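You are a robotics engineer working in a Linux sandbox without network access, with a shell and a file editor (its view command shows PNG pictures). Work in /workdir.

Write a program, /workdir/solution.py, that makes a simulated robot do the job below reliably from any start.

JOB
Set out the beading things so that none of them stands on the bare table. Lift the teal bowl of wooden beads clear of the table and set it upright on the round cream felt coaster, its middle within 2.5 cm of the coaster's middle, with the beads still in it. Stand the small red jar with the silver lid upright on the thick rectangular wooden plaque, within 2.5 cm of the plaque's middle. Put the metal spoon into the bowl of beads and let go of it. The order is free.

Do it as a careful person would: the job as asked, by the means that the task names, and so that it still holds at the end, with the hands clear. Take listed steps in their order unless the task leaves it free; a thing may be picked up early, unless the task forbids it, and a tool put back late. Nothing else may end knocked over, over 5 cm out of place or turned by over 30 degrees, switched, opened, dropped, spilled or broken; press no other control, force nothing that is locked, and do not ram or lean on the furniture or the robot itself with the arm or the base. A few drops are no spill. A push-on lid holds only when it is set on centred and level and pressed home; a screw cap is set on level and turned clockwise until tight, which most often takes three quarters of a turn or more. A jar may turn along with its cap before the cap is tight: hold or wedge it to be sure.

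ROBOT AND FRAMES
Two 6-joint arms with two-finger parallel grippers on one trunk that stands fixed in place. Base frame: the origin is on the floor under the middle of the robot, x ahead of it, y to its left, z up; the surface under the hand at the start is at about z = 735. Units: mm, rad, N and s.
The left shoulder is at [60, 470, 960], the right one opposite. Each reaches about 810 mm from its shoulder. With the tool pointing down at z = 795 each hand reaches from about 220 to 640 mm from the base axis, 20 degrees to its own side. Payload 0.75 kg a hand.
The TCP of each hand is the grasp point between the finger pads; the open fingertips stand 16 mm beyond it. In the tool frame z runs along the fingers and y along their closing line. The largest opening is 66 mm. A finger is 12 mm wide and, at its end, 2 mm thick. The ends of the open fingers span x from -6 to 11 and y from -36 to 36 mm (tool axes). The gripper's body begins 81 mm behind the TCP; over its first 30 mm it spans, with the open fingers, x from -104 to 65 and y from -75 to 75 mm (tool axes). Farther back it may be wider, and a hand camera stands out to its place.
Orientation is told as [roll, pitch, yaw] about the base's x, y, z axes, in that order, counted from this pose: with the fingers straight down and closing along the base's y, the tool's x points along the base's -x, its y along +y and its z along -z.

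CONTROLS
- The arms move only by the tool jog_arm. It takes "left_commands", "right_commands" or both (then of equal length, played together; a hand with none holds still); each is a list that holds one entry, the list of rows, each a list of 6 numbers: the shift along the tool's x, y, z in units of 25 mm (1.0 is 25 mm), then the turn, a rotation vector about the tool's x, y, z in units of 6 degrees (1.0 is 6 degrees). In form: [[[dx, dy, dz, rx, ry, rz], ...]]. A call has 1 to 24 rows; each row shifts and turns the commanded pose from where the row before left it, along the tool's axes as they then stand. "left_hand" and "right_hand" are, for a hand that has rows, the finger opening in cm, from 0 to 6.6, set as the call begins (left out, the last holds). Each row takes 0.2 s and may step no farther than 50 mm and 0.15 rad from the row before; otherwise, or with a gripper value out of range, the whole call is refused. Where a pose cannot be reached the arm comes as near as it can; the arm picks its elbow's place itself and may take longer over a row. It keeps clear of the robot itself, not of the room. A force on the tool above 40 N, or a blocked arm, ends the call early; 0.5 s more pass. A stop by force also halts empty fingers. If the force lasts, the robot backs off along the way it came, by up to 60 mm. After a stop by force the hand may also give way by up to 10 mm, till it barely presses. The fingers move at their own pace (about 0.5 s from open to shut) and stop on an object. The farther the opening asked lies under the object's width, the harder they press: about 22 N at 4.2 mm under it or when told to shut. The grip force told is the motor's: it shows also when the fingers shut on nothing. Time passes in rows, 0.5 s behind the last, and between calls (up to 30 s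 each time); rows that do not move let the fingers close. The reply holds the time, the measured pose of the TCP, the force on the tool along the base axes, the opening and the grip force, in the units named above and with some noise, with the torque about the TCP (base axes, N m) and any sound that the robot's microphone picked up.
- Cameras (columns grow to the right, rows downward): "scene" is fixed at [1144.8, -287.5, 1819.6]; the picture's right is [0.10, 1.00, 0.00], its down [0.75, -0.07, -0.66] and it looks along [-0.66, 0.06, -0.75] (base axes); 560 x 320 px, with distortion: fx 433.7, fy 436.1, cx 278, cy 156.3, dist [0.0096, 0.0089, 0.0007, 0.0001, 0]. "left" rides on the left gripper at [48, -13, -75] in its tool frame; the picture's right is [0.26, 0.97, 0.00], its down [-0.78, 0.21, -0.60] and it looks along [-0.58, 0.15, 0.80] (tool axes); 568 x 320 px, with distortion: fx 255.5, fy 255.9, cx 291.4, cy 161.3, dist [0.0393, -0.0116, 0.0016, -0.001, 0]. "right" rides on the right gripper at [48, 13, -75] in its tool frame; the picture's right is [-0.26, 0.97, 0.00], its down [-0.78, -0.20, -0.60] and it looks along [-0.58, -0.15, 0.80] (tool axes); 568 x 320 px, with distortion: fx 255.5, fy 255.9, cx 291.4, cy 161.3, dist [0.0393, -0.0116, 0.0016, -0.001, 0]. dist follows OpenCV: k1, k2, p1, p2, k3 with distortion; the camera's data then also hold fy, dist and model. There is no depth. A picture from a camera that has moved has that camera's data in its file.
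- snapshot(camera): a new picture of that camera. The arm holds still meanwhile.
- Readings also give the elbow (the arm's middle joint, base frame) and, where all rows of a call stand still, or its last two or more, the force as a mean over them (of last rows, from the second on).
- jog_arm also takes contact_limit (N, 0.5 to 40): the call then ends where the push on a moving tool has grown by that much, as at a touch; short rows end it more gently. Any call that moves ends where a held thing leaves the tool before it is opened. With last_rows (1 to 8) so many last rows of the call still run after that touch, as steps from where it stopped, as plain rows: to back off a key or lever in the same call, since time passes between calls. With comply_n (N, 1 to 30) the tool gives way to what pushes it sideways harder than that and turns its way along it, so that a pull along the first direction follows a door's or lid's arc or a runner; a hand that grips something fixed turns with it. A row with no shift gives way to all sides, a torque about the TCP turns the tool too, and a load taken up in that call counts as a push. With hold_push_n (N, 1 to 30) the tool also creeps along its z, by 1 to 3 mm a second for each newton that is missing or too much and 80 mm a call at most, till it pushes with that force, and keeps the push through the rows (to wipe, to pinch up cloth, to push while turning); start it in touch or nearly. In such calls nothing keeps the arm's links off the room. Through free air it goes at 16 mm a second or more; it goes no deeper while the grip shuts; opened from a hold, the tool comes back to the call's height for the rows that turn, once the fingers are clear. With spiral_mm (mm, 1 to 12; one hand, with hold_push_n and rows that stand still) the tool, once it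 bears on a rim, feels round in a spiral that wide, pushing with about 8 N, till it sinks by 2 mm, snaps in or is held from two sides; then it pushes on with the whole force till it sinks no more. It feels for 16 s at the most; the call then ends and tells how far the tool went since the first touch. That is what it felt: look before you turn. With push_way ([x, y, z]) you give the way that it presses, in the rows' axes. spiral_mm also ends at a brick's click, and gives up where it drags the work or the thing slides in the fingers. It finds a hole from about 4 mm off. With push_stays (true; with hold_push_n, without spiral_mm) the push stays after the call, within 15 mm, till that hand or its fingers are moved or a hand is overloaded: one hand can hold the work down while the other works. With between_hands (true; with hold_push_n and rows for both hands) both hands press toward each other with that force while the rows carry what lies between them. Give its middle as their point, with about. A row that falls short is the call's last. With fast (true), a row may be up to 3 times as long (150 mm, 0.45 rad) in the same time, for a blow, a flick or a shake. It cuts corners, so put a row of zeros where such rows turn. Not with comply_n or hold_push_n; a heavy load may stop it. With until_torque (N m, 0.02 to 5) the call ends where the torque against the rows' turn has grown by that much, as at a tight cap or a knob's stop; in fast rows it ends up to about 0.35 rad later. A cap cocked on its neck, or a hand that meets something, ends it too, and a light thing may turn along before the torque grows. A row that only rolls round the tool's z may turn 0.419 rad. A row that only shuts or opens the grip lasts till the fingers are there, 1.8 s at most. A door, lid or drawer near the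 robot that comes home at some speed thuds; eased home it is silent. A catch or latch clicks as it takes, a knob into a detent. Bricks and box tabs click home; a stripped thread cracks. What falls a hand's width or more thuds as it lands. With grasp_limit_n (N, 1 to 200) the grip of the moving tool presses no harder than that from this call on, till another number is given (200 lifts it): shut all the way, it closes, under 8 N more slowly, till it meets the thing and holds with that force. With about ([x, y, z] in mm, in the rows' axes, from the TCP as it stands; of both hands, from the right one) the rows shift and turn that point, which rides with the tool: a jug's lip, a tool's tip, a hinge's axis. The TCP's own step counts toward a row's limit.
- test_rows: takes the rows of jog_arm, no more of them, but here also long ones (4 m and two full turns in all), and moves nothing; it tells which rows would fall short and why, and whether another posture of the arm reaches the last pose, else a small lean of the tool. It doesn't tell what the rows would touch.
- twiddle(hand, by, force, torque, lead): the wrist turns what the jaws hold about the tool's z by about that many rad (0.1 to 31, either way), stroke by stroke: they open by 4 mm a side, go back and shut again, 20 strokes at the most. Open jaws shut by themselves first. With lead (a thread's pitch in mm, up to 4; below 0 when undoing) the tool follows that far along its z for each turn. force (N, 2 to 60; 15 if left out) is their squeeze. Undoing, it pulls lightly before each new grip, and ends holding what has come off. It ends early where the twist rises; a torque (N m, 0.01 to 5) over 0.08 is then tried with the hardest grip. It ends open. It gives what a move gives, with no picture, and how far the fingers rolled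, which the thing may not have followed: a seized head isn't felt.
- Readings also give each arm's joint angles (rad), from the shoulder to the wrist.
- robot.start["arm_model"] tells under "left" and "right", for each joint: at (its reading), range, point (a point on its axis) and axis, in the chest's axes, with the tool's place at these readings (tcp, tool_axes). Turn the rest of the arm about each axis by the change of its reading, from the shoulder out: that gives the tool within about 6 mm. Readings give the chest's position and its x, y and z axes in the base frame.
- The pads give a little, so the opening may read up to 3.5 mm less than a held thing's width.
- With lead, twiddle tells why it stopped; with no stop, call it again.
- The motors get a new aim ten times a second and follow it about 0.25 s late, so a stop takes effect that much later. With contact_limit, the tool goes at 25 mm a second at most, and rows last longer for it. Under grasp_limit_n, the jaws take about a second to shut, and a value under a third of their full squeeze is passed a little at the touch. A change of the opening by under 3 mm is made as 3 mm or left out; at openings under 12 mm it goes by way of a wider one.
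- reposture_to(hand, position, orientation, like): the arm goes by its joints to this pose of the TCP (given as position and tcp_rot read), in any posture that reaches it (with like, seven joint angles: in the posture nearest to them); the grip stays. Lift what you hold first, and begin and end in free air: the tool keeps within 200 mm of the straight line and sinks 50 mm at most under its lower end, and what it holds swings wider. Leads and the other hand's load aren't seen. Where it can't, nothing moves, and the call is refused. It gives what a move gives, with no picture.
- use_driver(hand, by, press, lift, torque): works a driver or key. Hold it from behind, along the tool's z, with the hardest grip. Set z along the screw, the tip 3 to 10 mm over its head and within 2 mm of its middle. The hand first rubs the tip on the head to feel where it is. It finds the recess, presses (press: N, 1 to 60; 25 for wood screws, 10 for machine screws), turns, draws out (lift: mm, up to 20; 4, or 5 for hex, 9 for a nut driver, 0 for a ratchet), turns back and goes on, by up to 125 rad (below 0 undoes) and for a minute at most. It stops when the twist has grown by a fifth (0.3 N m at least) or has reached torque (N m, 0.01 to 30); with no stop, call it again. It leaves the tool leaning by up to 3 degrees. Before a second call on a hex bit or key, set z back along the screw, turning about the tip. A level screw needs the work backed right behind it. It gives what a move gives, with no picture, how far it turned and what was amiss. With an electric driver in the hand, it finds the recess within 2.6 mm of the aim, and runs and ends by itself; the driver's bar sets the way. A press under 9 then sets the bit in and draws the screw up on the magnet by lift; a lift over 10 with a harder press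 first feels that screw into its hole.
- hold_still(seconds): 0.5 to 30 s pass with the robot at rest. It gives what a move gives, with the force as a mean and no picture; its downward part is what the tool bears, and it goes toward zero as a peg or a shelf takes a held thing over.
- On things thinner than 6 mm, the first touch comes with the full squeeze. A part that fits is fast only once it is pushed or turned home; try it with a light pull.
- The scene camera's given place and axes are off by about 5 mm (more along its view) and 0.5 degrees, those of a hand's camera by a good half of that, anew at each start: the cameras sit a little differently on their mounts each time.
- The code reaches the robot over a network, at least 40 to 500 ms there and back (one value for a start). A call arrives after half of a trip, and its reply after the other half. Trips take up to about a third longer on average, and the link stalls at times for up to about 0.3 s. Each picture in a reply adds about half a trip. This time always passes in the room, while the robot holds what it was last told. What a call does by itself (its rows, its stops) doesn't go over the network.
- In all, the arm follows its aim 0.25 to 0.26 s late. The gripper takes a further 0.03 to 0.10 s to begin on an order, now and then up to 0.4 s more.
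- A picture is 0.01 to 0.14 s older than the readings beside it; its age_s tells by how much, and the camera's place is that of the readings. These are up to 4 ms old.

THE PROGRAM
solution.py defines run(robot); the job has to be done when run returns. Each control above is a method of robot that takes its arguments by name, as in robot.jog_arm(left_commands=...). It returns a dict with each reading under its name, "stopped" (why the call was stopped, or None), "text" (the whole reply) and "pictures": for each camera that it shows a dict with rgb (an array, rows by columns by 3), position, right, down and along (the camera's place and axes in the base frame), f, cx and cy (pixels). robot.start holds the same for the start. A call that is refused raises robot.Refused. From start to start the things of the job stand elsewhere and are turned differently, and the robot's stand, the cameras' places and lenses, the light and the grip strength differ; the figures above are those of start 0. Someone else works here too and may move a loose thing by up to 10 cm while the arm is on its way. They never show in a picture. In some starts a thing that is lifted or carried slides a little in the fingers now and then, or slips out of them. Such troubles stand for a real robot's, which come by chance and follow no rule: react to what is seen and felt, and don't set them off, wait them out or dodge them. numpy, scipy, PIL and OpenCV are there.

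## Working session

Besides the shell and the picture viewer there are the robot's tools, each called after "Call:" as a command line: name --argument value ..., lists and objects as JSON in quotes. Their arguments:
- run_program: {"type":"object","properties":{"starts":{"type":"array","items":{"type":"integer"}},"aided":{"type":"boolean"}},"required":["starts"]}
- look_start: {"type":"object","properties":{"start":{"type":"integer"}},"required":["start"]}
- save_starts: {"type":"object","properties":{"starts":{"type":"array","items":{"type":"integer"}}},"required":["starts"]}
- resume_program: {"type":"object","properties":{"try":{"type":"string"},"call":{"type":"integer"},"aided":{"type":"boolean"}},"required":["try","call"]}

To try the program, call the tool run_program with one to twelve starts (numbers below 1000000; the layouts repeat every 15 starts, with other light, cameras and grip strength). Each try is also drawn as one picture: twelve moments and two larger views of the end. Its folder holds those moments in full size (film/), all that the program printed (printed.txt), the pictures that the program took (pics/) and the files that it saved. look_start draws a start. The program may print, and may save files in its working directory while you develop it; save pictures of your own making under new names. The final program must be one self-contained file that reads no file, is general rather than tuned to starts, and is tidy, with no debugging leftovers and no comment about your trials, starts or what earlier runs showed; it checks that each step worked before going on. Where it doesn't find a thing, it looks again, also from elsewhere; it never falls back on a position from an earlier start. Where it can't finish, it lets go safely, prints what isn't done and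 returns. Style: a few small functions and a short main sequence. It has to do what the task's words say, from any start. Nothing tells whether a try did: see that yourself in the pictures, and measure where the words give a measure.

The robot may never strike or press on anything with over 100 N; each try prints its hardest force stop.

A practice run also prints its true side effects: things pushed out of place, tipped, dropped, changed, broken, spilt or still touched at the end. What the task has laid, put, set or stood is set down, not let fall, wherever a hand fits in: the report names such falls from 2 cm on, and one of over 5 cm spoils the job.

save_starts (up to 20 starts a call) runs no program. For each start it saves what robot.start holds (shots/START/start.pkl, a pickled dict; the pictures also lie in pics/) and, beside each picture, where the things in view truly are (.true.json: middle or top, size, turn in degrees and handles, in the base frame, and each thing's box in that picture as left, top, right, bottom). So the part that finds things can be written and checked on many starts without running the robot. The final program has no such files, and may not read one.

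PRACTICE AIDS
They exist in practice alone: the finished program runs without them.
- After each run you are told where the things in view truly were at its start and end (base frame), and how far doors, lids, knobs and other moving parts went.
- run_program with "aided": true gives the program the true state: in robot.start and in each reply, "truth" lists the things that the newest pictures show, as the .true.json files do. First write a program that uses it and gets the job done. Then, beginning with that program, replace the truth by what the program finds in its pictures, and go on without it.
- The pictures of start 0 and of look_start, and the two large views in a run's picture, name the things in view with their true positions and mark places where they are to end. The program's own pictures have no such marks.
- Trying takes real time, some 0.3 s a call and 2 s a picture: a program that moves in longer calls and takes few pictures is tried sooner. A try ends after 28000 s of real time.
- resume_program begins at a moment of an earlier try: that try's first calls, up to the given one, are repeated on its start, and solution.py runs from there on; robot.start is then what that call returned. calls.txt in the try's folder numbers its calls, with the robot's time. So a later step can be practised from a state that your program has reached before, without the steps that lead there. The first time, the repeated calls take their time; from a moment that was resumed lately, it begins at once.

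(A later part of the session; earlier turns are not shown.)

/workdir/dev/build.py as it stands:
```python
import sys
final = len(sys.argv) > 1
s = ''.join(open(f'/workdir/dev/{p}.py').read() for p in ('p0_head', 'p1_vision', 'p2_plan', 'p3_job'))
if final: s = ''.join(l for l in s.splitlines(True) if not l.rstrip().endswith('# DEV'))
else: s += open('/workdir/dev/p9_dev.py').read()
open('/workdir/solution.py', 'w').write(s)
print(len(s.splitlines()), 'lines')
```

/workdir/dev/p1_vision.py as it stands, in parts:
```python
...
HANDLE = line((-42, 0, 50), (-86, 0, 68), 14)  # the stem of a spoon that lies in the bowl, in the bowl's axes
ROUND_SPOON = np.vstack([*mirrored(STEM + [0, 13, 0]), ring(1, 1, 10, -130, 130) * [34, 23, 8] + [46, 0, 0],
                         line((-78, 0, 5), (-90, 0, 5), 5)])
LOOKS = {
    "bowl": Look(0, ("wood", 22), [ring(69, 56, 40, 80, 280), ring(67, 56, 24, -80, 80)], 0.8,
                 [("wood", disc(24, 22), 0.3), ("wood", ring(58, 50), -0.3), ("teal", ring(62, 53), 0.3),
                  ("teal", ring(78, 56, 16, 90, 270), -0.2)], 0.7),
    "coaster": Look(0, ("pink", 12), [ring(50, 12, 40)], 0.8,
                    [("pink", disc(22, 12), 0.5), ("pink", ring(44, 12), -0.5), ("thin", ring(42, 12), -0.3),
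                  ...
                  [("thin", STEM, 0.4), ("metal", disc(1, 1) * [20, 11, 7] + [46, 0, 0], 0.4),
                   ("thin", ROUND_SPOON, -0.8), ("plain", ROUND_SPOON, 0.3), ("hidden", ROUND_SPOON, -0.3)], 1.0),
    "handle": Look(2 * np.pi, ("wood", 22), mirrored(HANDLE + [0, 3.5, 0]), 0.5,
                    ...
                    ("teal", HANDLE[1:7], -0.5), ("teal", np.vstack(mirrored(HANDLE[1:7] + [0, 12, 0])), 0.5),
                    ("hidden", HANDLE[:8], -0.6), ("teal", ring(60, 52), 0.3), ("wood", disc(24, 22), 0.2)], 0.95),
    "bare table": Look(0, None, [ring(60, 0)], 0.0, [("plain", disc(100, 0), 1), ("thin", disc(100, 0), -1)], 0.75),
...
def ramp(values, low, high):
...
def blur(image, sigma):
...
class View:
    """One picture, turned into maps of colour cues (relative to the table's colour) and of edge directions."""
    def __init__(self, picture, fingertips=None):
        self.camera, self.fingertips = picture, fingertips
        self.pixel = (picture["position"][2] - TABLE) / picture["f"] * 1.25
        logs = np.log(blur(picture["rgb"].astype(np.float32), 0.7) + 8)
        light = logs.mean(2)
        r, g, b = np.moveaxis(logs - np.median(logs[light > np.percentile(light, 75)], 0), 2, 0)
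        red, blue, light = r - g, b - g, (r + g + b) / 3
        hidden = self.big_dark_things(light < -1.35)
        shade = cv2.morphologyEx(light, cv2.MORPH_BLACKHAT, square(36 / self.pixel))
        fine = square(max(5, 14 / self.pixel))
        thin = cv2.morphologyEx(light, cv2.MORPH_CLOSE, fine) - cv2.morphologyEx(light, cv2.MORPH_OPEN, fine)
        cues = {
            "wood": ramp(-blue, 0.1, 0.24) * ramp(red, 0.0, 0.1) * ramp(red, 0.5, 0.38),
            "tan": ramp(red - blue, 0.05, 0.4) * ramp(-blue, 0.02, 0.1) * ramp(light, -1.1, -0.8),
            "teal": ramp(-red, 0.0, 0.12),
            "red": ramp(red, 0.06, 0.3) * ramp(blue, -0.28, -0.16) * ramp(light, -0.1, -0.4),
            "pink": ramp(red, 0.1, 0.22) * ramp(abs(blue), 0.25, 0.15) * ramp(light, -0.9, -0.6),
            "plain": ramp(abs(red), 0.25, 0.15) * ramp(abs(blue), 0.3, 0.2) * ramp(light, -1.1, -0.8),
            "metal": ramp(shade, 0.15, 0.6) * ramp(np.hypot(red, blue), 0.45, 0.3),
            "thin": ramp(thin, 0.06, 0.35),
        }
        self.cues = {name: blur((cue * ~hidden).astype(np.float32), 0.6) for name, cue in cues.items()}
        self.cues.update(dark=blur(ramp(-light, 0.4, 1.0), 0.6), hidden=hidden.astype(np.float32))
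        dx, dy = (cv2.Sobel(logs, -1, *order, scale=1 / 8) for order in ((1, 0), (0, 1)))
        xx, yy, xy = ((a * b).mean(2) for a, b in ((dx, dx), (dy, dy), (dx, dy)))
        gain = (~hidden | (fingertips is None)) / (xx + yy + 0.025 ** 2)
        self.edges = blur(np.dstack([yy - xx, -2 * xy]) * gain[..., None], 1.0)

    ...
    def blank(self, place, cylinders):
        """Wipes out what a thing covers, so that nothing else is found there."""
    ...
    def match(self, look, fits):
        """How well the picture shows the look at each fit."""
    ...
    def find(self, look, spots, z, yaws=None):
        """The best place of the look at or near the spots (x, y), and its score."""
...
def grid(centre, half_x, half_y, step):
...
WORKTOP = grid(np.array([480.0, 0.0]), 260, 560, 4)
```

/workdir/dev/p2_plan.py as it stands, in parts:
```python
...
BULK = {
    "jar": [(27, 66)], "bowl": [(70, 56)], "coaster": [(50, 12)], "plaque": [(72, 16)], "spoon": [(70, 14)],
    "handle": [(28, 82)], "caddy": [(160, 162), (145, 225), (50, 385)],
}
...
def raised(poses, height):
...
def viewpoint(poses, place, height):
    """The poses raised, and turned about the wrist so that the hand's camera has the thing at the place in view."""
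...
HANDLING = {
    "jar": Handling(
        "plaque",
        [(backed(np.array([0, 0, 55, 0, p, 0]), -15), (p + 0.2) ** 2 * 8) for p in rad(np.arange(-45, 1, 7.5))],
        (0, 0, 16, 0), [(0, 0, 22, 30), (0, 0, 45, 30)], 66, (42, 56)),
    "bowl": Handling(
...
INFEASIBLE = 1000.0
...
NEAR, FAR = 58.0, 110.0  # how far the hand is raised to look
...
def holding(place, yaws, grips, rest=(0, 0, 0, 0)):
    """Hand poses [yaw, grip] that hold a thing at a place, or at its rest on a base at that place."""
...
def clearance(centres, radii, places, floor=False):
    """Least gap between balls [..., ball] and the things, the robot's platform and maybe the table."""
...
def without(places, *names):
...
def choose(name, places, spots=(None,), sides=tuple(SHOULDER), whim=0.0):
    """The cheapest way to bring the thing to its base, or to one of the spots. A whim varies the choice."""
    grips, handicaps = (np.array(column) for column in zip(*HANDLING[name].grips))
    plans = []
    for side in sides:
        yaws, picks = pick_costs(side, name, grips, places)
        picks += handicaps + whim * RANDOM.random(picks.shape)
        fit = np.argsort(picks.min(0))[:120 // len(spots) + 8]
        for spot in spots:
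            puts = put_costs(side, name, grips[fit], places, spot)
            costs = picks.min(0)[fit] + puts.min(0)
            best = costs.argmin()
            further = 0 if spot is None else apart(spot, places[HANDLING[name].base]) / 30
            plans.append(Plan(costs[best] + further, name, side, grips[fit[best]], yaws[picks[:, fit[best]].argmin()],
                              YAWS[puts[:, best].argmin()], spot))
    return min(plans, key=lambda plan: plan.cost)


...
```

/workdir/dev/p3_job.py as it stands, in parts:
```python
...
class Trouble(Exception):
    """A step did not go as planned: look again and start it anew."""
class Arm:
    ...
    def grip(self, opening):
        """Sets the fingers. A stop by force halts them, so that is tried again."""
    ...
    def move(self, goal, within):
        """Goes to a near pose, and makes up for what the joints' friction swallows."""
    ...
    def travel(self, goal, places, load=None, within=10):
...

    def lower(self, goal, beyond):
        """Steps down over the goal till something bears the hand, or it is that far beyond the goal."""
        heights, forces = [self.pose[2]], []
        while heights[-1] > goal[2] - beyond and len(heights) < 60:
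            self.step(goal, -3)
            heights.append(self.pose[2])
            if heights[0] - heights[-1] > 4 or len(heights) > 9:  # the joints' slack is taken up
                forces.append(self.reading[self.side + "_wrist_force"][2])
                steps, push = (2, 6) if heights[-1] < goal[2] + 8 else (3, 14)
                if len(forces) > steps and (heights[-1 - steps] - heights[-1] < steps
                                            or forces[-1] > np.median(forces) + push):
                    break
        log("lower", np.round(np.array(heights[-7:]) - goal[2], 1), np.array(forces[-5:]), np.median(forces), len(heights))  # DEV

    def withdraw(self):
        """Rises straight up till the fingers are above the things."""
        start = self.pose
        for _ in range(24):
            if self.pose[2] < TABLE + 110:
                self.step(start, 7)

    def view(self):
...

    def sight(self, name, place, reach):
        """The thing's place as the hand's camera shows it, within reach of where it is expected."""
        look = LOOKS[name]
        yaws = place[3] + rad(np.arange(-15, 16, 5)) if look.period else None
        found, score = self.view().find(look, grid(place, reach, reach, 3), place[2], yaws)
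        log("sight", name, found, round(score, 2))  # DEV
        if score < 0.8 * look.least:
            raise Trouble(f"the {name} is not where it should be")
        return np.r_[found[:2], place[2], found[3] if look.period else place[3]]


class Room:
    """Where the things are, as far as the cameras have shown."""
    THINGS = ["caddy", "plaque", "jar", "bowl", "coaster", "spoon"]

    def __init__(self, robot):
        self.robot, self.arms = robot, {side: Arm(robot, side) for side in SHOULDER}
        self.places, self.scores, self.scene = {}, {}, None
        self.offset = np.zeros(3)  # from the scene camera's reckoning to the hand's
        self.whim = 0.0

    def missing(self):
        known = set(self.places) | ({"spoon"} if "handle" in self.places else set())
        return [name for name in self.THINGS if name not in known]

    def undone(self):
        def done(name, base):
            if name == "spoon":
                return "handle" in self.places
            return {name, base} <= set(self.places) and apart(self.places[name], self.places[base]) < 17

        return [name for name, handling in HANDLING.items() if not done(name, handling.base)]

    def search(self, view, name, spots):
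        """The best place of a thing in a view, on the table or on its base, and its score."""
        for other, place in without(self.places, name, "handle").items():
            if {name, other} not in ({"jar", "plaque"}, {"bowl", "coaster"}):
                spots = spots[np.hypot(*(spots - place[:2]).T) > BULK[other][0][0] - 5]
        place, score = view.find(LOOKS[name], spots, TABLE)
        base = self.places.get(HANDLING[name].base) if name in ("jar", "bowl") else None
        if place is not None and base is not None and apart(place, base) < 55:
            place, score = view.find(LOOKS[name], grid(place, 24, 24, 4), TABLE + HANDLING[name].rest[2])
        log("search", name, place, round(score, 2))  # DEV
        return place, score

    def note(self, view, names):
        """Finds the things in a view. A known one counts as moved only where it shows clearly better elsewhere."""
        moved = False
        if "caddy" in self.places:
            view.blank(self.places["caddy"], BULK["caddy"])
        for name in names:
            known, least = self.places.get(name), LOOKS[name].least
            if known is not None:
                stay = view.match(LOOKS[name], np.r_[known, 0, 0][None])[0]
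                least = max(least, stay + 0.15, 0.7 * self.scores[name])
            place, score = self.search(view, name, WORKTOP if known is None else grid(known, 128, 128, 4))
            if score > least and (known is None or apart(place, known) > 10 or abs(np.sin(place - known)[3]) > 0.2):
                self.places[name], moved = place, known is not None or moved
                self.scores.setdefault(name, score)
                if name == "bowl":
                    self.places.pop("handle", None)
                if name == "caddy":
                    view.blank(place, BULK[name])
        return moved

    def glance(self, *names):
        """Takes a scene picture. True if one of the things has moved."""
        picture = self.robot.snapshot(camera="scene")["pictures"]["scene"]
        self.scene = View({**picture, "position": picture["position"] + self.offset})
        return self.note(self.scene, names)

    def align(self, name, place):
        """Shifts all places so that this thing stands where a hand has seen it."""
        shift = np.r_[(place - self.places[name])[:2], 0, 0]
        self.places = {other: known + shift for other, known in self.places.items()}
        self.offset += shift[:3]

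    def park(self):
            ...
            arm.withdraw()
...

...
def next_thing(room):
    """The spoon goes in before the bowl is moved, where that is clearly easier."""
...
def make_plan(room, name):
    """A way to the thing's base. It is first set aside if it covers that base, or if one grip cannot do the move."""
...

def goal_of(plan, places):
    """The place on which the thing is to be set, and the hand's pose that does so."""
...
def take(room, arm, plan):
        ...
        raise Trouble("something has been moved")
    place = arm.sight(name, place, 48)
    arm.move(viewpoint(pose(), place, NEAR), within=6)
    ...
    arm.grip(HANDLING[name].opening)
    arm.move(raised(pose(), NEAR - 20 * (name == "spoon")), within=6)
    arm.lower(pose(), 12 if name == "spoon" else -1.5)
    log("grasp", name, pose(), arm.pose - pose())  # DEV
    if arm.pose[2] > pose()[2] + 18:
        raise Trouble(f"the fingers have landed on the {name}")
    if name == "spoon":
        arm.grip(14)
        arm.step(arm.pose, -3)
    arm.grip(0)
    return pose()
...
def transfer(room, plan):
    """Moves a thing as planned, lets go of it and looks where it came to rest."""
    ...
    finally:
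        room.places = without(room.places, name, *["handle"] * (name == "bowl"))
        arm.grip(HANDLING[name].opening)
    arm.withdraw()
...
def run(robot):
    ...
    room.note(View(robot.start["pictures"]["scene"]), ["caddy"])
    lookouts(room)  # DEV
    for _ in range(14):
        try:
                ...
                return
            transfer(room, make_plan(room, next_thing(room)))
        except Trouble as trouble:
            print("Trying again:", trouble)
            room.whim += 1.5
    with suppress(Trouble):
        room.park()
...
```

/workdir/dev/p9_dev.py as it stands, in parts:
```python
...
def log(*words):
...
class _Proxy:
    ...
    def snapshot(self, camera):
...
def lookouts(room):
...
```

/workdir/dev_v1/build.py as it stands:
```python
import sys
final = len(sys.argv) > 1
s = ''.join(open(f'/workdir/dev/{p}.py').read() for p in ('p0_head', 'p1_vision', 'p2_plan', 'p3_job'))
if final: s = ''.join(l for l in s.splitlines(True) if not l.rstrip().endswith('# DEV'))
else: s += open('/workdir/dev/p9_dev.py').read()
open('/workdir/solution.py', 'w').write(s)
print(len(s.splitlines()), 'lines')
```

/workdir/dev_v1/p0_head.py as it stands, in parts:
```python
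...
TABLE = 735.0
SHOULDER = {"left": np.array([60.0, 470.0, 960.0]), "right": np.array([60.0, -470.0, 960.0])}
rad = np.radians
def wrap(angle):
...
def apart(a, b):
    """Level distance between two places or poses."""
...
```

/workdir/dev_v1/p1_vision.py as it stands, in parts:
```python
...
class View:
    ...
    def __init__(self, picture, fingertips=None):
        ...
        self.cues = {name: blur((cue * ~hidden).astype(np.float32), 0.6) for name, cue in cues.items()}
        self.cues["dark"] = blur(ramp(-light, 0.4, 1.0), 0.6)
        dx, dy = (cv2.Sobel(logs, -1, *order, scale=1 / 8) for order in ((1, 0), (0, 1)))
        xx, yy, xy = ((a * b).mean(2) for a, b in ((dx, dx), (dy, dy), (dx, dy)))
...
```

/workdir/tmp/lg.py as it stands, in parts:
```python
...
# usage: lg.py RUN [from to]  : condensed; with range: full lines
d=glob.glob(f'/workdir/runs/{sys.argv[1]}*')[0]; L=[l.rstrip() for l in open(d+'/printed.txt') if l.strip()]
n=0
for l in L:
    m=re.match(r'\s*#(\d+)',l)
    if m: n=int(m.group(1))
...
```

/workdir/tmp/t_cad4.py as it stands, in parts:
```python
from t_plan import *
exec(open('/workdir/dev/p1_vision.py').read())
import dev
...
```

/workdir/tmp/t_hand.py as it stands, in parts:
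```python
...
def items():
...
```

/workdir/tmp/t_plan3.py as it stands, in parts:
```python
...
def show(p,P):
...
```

View /workdir/tmp/m.png

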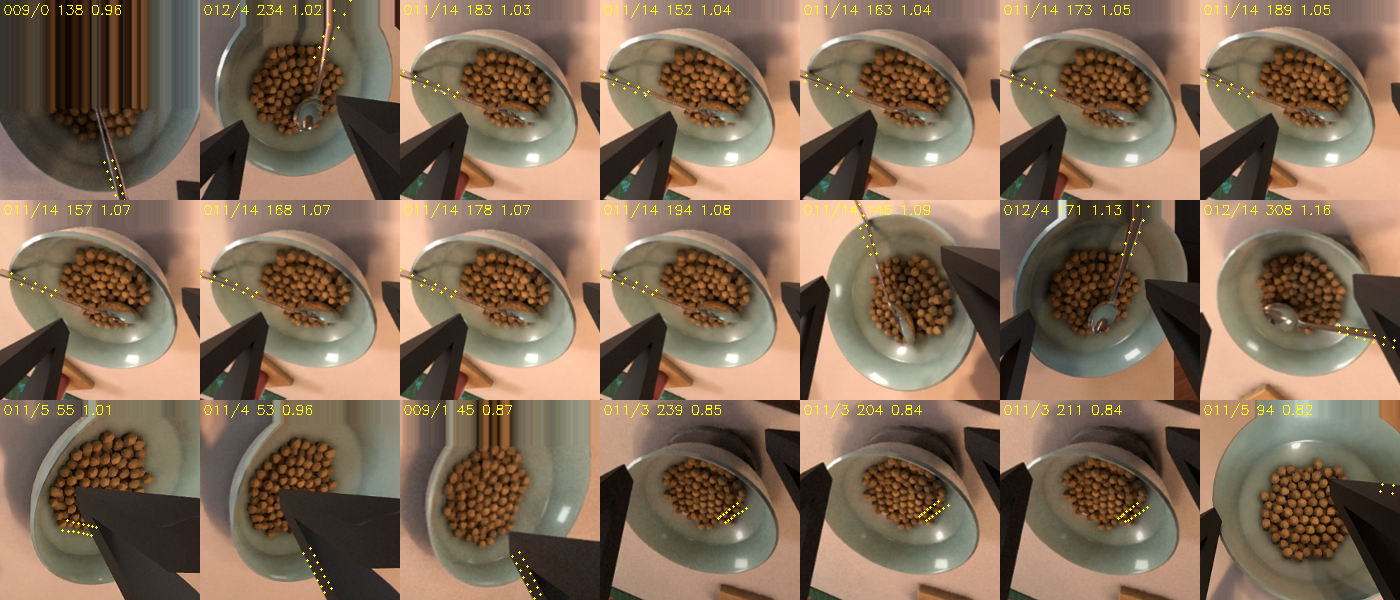

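```bash
cd /workdir; python - <<'E'
p='/workdir/dev/p1_vision.py'; s=open(p).read()
s=s.replace('''("hidden", HANDLE[:8], -0.6), ''','').replace(''', ("hidden", ROUND_SPOON, -0.3)''','')
s=s.replace('''        self.cues.update(dark=blur(ramp(-light, 0.4, 1.0), 0.6), hidden=hidden.astype(np.float32))
''','''        self.cues["dark"] = blur(ramp(-light, 0.4, 1.0), 0.6)
''')
open(p,'w').write(s)

p='/workdir/dev/p3_job.py'; s=open(p).read()
old=s[s.index("    def lower("):s.index("    def withdraw(")]
s=s.replace(old,'''    def lower(self, goal, beyond):
        """Steps down over the goal till something bears the hand, or it is that far beyond the goal."""
        heights, forces = [self.pose[2]], []
        while heights[-1] > goal[2] - beyond and len(heights) < 60:
            self.step(goal, -3)
            heights.append(self.pose[2])
            if heights[0] - heights[-1] > 4 or len(heights) > 9:  # the joints' slack is taken up
                forces.append(self.reading[self.side + "_wrist_force"][2])
                steps, push = (3, 7) if heights[-1] < goal[2] + 8 else (5, 14)
                stalled = len(forces) > steps and heights[-1 - steps] - heights[-1] < 0.8 * steps
                if stalled or forces[-1] > np.median(forces) + push:
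                    break
        log("lower", np.round(np.array(heights[-7:]) - goal[2], 1), np.array(forces[-5:]), np.median(forces), len(heights))  # DEV

''')
old=s[s.index("    def sight("):s.index("def goal_of(")]
s=s.replace(old,'''
class Room:
    """Where the things are, as far as the cameras have shown."""

    def __init__(self, robot):
        self.robot, self.arms = robot, {side: Arm(robot, side) for side in SHOULDER}
        self.places, self.scene = {}, None
        self.offset = np.zeros(4)  # from the scene camera's reckoning to the hand's
        self.setbacks, self.spoon_handled = 0, False

    def undone(self):
        def done(name, base):
            if name == "spoon":
                return "handle" in self.places
            return {name, base} <= set(self.places) and apart(self.places[name], self.places[base]) < 17

        return [name for name, handling in HANDLING.items() if not done(name, handling.base)]

    def search(self, view, name):
        """The best place of a thing in a view, on the table or on its base, and its score."""
        spots = grid(self.places[name], 128, 128, 4) if name in self.places else WORKTOP
        if view.fingertips is not None:
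            spots = spots[np.hypot(*(spots - view.fingertips[:2]).T) < 430]
        for other, place in without(self.places, name, "handle").items():
            if other == "caddy" or name == "spoon":
                view.blank(place, BULK[other])
            if {name, other} not in ({"jar", "plaque"}, {"bowl", "coaster"}):
                spots = spots[np.hypot(*(spots - place[:2]).T) > BULK[other][0][0] - 5]
        place, score = view.find(LOOKS[name], spots, TABLE)
        base = self.places.get(HANDLING[name].base) if name in ("jar", "bowl") else None
        if place is not None and base is not None and apart(place, base) < 55:
            place, score = view.find(LOOKS[name], grid(place, 24, 24, 4), TABLE + HANDLING[name].rest[2])
        log("search", name, place, round(score, 2))  # DEV
        return place, score

    def note(self, view, names):
        """Finds the things in a view. A known one counts as moved only where it shows clearly better elsewhere."""
        moved = False
        for name in names:
            look, known = LOOKS[name], self.places.get(name)
            place, score = self.search(view, name)
            if known is None and score > look.least * max(0.75, 1 - 0.04 * self.setbacks):
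                self.places[name] = place
            elif known is not None and score > max(look.least, view.match(look, np.r_[known, 0, 0][None])[0] + 0.15):
                if apart(place, known) > 10 or (name == "spoon" and abs(wrap(place - known)[3]) > 0.2):
                    self.forget(name)
                    self.places[name], moved = place, True
        return moved

    def forget(self, name):
        self.places = without(self.places, name, "handle" if name == "bowl" else name)

    def glance(self, *names):
        """Takes a scene picture. True if one of the things has moved."""
        picture = self.robot.snapshot(camera="scene")["pictures"]["scene"]
        self.scene = View({**picture, "position": picture["position"] + self.offset[:3]})
        return self.note(self.scene, names)

    def sight(self, arm, name, place, reach):
        """The thing's place as the hand's camera shows it, within reach of where it is expected."""
        look = LOOKS[name]
        yaws = place[3] + rad(np.arange(-15, 16, 5)) if look.period else None
        found, score = arm.view().find(look, grid(place, reach, reach, 3), place[2], yaws)
        log("sight", name, found, round(score, 2))  # DEV
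        if score < 0.7 * look.least:
            self.forget(name)
            raise Trouble(f"the {name} is not where it should be")
        return np.r_[found[:2], place[2], found[3] if look.period else place[3]]

    def shift(self, step):
        """Shifts all places, and with them the scene camera's reckoning."""
        step = step * [1, 1, 0, 0]
        self.places = {name: place + step for name, place in self.places.items()}
        self.offset = self.offset + step

    def park(self):
        for arm in self.arms.values():
            arm.withdraw()
            if arm.reading[arm.side + "_grip_width"] < 60:
                arm.grip(66)
            arm.travel(arm.home, self.places, within=25)

    def look_around(self, names):
        """Looks with the hands' cameras for those things that the scene camera does not show."""
        left, right = self.arms.values()
        for arm, pose in ((left, left.home), (left, left.lookout), (right, right.lookout), (right, right.home)):
            missing = [name for name in names if name not in self.places]
            if missing and (pose is arm.lookout or missing == ["caddy"]):
                arm.travel(pose + [0, 0, 0, 0, 0, 0.4 * np.sin(2 * self.setbacks)], self.places, within=25)
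                self.note(arm.view(), missing)
                self.park()

    def peek(self):
        """Looks into the bowl from above for the spoon."""
        bowl = self.places["bowl"]
        plan = choose("bowl", self.places, [bowl], whim=self.setbacks)
        arm = self.arms[plan.side]
        arm.travel(viewpoint(holding(bowl, plan.pick_yaw, plan.grip)[0, 0], bowl, FAR), self.places)
        place, score = arm.view().find(LOOKS["handle"], grid(bowl, 21, 21, 3), bowl[2])
        log("peek", None if place is None else place - bowl * [1, 1, 1, 0], round(score, 2))  # DEV
        if score > LOOKS["handle"].least:
            self.places["handle"] = place - 70 * np.r_[np.cos(place[3]), np.sin(place[3]), 0, 0]
        self.park()

    def survey(self):
        """With the hands out of the way, looks for all things."""
        self.park()
        self.glance(*{"caddy"} - set(self.places))
        self.look_around(["caddy"])
        self.note(self.scene, ["plaque", "jar", "bowl", "coaster"])
        self.look_around(["plaque", "jar", "bowl", "coaster"])
        if self.spoon_handled and "bowl" in self.places and not {"spoon", "handle"} & set(self.places):
            self.peek()
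        if "handle" not in self.places:
            self.note(self.scene, ["spoon"])
            self.look_around(["spoon"] * (self.undone() == ["spoon"]))

    def free_spots(self, name):
        """Places on the bare table, well away from the other things."""
        spots = grid(np.array([450.0, 0.0]), 150, 400, 50)
        spots = np.c_[spots, np.full(len(spots), TABLE), np.zeros((len(spots), 3))]
        bare = self.scene.match(LOOKS["bare table"], spots) > LOOKS["bare table"].least
        return spots[bare & (clearance(spots[:, None, :3], 85, without(self.places, name)) > 0), :4]


def best_plan(room, name, sides=tuple(SHOULDER)):
    """The way to the thing's base; or to a free spot, if it covers that base or the move is easier in two grips."""
    places, base = room.places, HANDLING[name].base
    if {name, base} - set(places):
        raise Trouble(f"the {name} or the {base} is not to be seen")
    covers = name != "spoon" and apart(places[name], places[base]) < BULK[name][0][0] + 45
    plan = choose(name, places, sides=sides, whim=room.setbacks)
    if (covers or plan.cost > 12) and len(room.free_spots(name)):
        first = choose(name, places, room.free_spots(name), whim=room.setbacks)
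        second = choose(name, {**places, name: np.r_[first.spot[:3], first.put_yaw]})
        if covers or first.cost + second.cost + 3 < min(plan.cost, INFEASIBLE):
            plan = first
    log("plan", plan.name, plan.side, round(plan.cost, 1), plan.grip[:3], np.degrees([*plan.grip[3:], plan.pick_yaw, plan.put_yaw]), plan.spot, "off", room.offset)  # DEV
    if plan.cost > INFEASIBLE:
        raise Trouble(f"the {name} is out of reach")
    return plan


def prepare(room, name):
    """Plans a move, and makes it exact by a close look at the base with the hand that is to do it."""
    plan = best_plan(room, name)
    if plan.spot is not None:
        return plan
    arm, (place, pose) = room.arms[plan.side], goal_of(plan, room.places)
    arm.travel(viewpoint(pose, place, NEAR), room.places)
    room.shift(room.sight(arm, HANDLING[name].base, place, 42) - place)
    plan = best_plan(room, name, [plan.side])
    if plan.side != arm.side:
        room.park()
    return plan


''')
s=s.replace("arm.sight(name, place,","room.sight(arm, name, place,")
s=s.replace('''    arm.move(raised(pose(), NEAR - 20 * (name == "spoon")), within=6)
    arm.lower(pose(), 12 if name == "spoon" else -1.5)
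    log("grasp", name, pose(), arm.pose - pose())  # DEV
    if arm.pose[2] > pose()[2] + 18:
        raise Trouble(f"the fingers have landed on the {name}")
    if name == "spoon":
        arm.grip(14)
        arm.step(arm.pose, -3)
''','''    arm.move(raised(pose(), NEAR), within=6)
    if name == "spoon":
        arm.lower(raised(pose(), 20 * abs(np.sin(plan.grip[3]))), 18)  # till the lower finger meets the table
        arm.grip(14)
        arm.step(arm.pose, -3)
    else:
        arm.lower(pose(), -1.5)
    log("grasp", name, pose(), arm.pose - pose())  # DEV
    if arm.pose[2] > pose()[2] + 20:
        raise Trouble(f"the fingers have landed on the {name}")
''')
s=s.replace('''        room.places = without(room.places, name, *["handle"] * (name == "bowl"))
''','''        room.forget(name)
        room.spoon_handled |= name == "spoon"
''')
s=s.replace("transfer(room, make_plan(room, next_thing(room)))","transfer(room, prepare(room, room.undone()[0]))")
s=s.replace("            room.whim += 1.5\n","            room.setbacks += 1\n            room.shift(-room.offset)\n")
s=s.replace("    lookouts(room)  # DEV\n","")
open(p,'w').write(s)
E
sed -i 's/further = 0 if spot is None else apart(spot, places\[HANDLING\[name\].base\]) \/ 30/further = 0 if spot is None else apart(spot, places.get(HANDLING[name].base, spot)) \/ 100/' dev/p2_plan.py
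python dev/build.py; sed -n '/^def take/,$p' dev/p3_job.py
```

```text
865 lines
def take(room, arm, plan):
    """Closes in on the thing under the hand's camera and grips it. Returns the hand's pose."""
    name, place = plan.name, room.places[plan.name]

    def pose():
        return holding(place, place[3] if name == "spoon" else plan.pick_yaw, plan.grip)[0, 0]

    arm.travel(viewpoint(pose(), place, FAR), room.places)
    if room.glance(HANDLING[name].base, name):
        raise Trouble("something has been moved")
    place = room.sight(arm, name, place, 48)
    arm.move(viewpoint(pose(), place, NEAR), within=6)
    place = room.sight(arm, name, place, 18)
    arm.grip(HANDLING[name].opening)
    arm.move(raised(pose(), NEAR), within=6)
    if name == "spoon":
        arm.lower(raised(pose(), 20 * abs(np.sin(plan.grip[3]))), 18)  # till the lower finger meets the table
        arm.grip(14)
        arm.step(arm.pose, -3)
    else:
        arm.lower(pose(), -1.5)
    log("grasp", name, pose(), arm.pose - pose())  # DEV
    if arm.pose[2] > pose()[2] + 20:
        raise Trouble(f"the fingers have landed on the {name}")
    arm.grip(0)
    return pose()


def deliver(room, arm, plan):
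    """Lifts the gripped thing, carries it over its goal and sets it down."""
    name = plan.name

    def check_grip():
        if not arm.holds(name):
            raise Trouble(f"the {name} is not in the fingers")

    check_grip()
    arm.move(raised(arm.pose, CARRY), within=6)
    for _ in range(3):
        check_grip()
        pose = goal_of(plan, room.places)[1]
        arm.travel(raised(pose, HOVER), room.places, plan, within=5)
        if not room.glance(HANDLING[name].base):
            break
    check_grip()
    arm.lower(pose, 3 if name == "spoon" and plan.spot is None else 12)
    log("put", name, pose, arm.pose - pose)  # DEV


def put_back(room, arm, plan, pose):
    """After a mishap, sets what the hand still holds down where it was taken, or else where it is."""
    with suppress(Trouble):
        arm.travel(raised(pose, HOVER), room.places, plan)
    with suppress(Trouble):
        arm.lower(np.r_[arm.pose[:2], pose[2], arm.pose[3:]], 12)


def transfer(room, plan):
    """Moves a thing as planned, lets go of it and looks where it came to rest."""
    name, arm = plan.name, room.arms[plan.side]
    pose = take(room, arm, plan)
    try:
        deliver(room, arm, plan)
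    except Trouble:
        if arm.holds(name):
            put_back(room, arm, plan, pose)
        raise
    finally:
        room.forget(name)
        room.spoon_handled |= name == "spoon"
        arm.grip(HANDLING[name].opening)
    arm.withdraw()
    if plan.spot is not None or name != "spoon":
        place = goal_of(plan, room.places)[0]
        place = np.r_[place[:2], TABLE + HANDLING[name].rest[2] * (plan.spot is None), plan.put_yaw]
        arm.move(viewpoint(arm.pose, place, 15), within=15)
        room.places[name] = room.sight(arm, name, place, 36)


def run(robot):
    room = Room(robot)
    room.note(View(robot.start["pictures"]["scene"]), ["caddy"])
    for _ in range(14):
        try:
            room.survey()
            if not room.undone():
                return
            transfer(room, prepare(room, room.undone()[0]))
        except Trouble as trouble:
            print("Trying again:", trouble)
            room.setbacks += 1
            room.shift(-room.offset)
    with suppress(Trouble):
        room.park()
    print("Not done:", ", ".join(room.undone()))
```

```bash
cd /workdir; python - <<'E'
p='/workdir/dev/p3_job.py'; s=open(p).read()
s=s.replace('''self.look_around(["spoon"] * (self.undone() == ["spoon"]))''','''self.look_around(["spoon"])''')
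open(p,'w').write(s)
E
python dev/build.py; cat > tmp/sm.py <<'E'
# one-screen summary of runs: sm.py PREFIX
import sys,glob,re,json,numpy as np
for d in sorted(glob.glob(f'/workdir/runs/{sys.argv[1]}*'),key=lambda d:int(d.split('start')[-1])):
    L=[l.rstrip() for l in open(d+'/printed.txt') if l.strip()]; n=0; out=[]; fmax=0; last=None
    for l in L:
        m=re.match(r'\s*#(\d+)',l)
        if m: n=int(m.group(1))
        l=re.sub(r' +',' ',l).replace('[ ','[').replace(' ]',']').replace(', ',',')
        w=l.split()
        if l.startswith('plan'): 
            x=f"{w[1]}/{w[2][0]}{float(w[3]):.0f}"+('' if 'None' in l else '*')
            if out and out[-1].startswith('\n  '+w[1]) and out[-1].count(' ')==2: out.pop()
            out.append('\n  '+x)
        elif l.startswith('sight'):
            m=re.search(r'\] ([-\d.]+) ?(err (\[.*?\]))?',l); out.append(f"{w[1][:2]}:{m.group(1) if m else 'none'}"+(str(np.round([float(v) for v in m.group(3)[1:-1].split()]).astype(int).tolist()).replace(' ','') if m and m.group(3) else ''))
        elif l.startswith(('grasp','put')): out.append(f"{w[0]}{float(re.findall(r'\[(.*?)\]',l)[1].split()[2]):+.0f}")
        elif l.startswith('peek'): out.append('peek:'+w[-1])
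        elif l.startswith(('Trying','Not done','Trace')): out.append(f'<<{n} {l[:110]}>>')
        elif 'sound' in l: out.append(f'<<{n} {l[l.index("sound"):][:60]}>>')
        m=re.search(r' F \[(.*?)\]',l)
        if m: fmax=max(fmax,np.linalg.norm([float(v) for v in m.group(1).split(',')]))
        if 'snap scene' in l: last=l
    T=eval(last[last.index('{'):]) if last and '{' in last else {}
    e=lambda a,b: f"{np.hypot(T[a][0]-T[b][0],T[a][1]-T[b][1]):.0f}" if a in T and b in T else '?'
    print(d.split('/')[-1],f"calls {n} Fmax {fmax:.0f} jar {e('jar','plaque')} bowl {e('bowl','coaster')} spoon {e('spoon','bowl')}",*out)
E
python tmp/sm.py 012_start4
```

```text
865 lines
012_start4 calls 242 Fmax 28 jar 2 bowl 9 spoon 26 pl:1.08[1,0] 
  jar/r2 ja:1.12[8,1] ja:none <<22 Trying again: the jar is not where it should be>> pl:1.07[2,0] 
  jar/r2 ja:0.94[2,-2] ja:0.98[1,-2] grasp+1 put+2 ja:0.9[7,0] bo:0.91[-4,4] 
  spoon/l12 sp:1.25[-4,1] sp:1.19[-1,0] grasp+5 put-3 peek:0.67 co:0.81[-1,0] 
  bowl/r1 bo:0.96[1,2] bo:0.81[1,6] grasp-3 put-5 bo:0.8[2,2] peek:0.6
```

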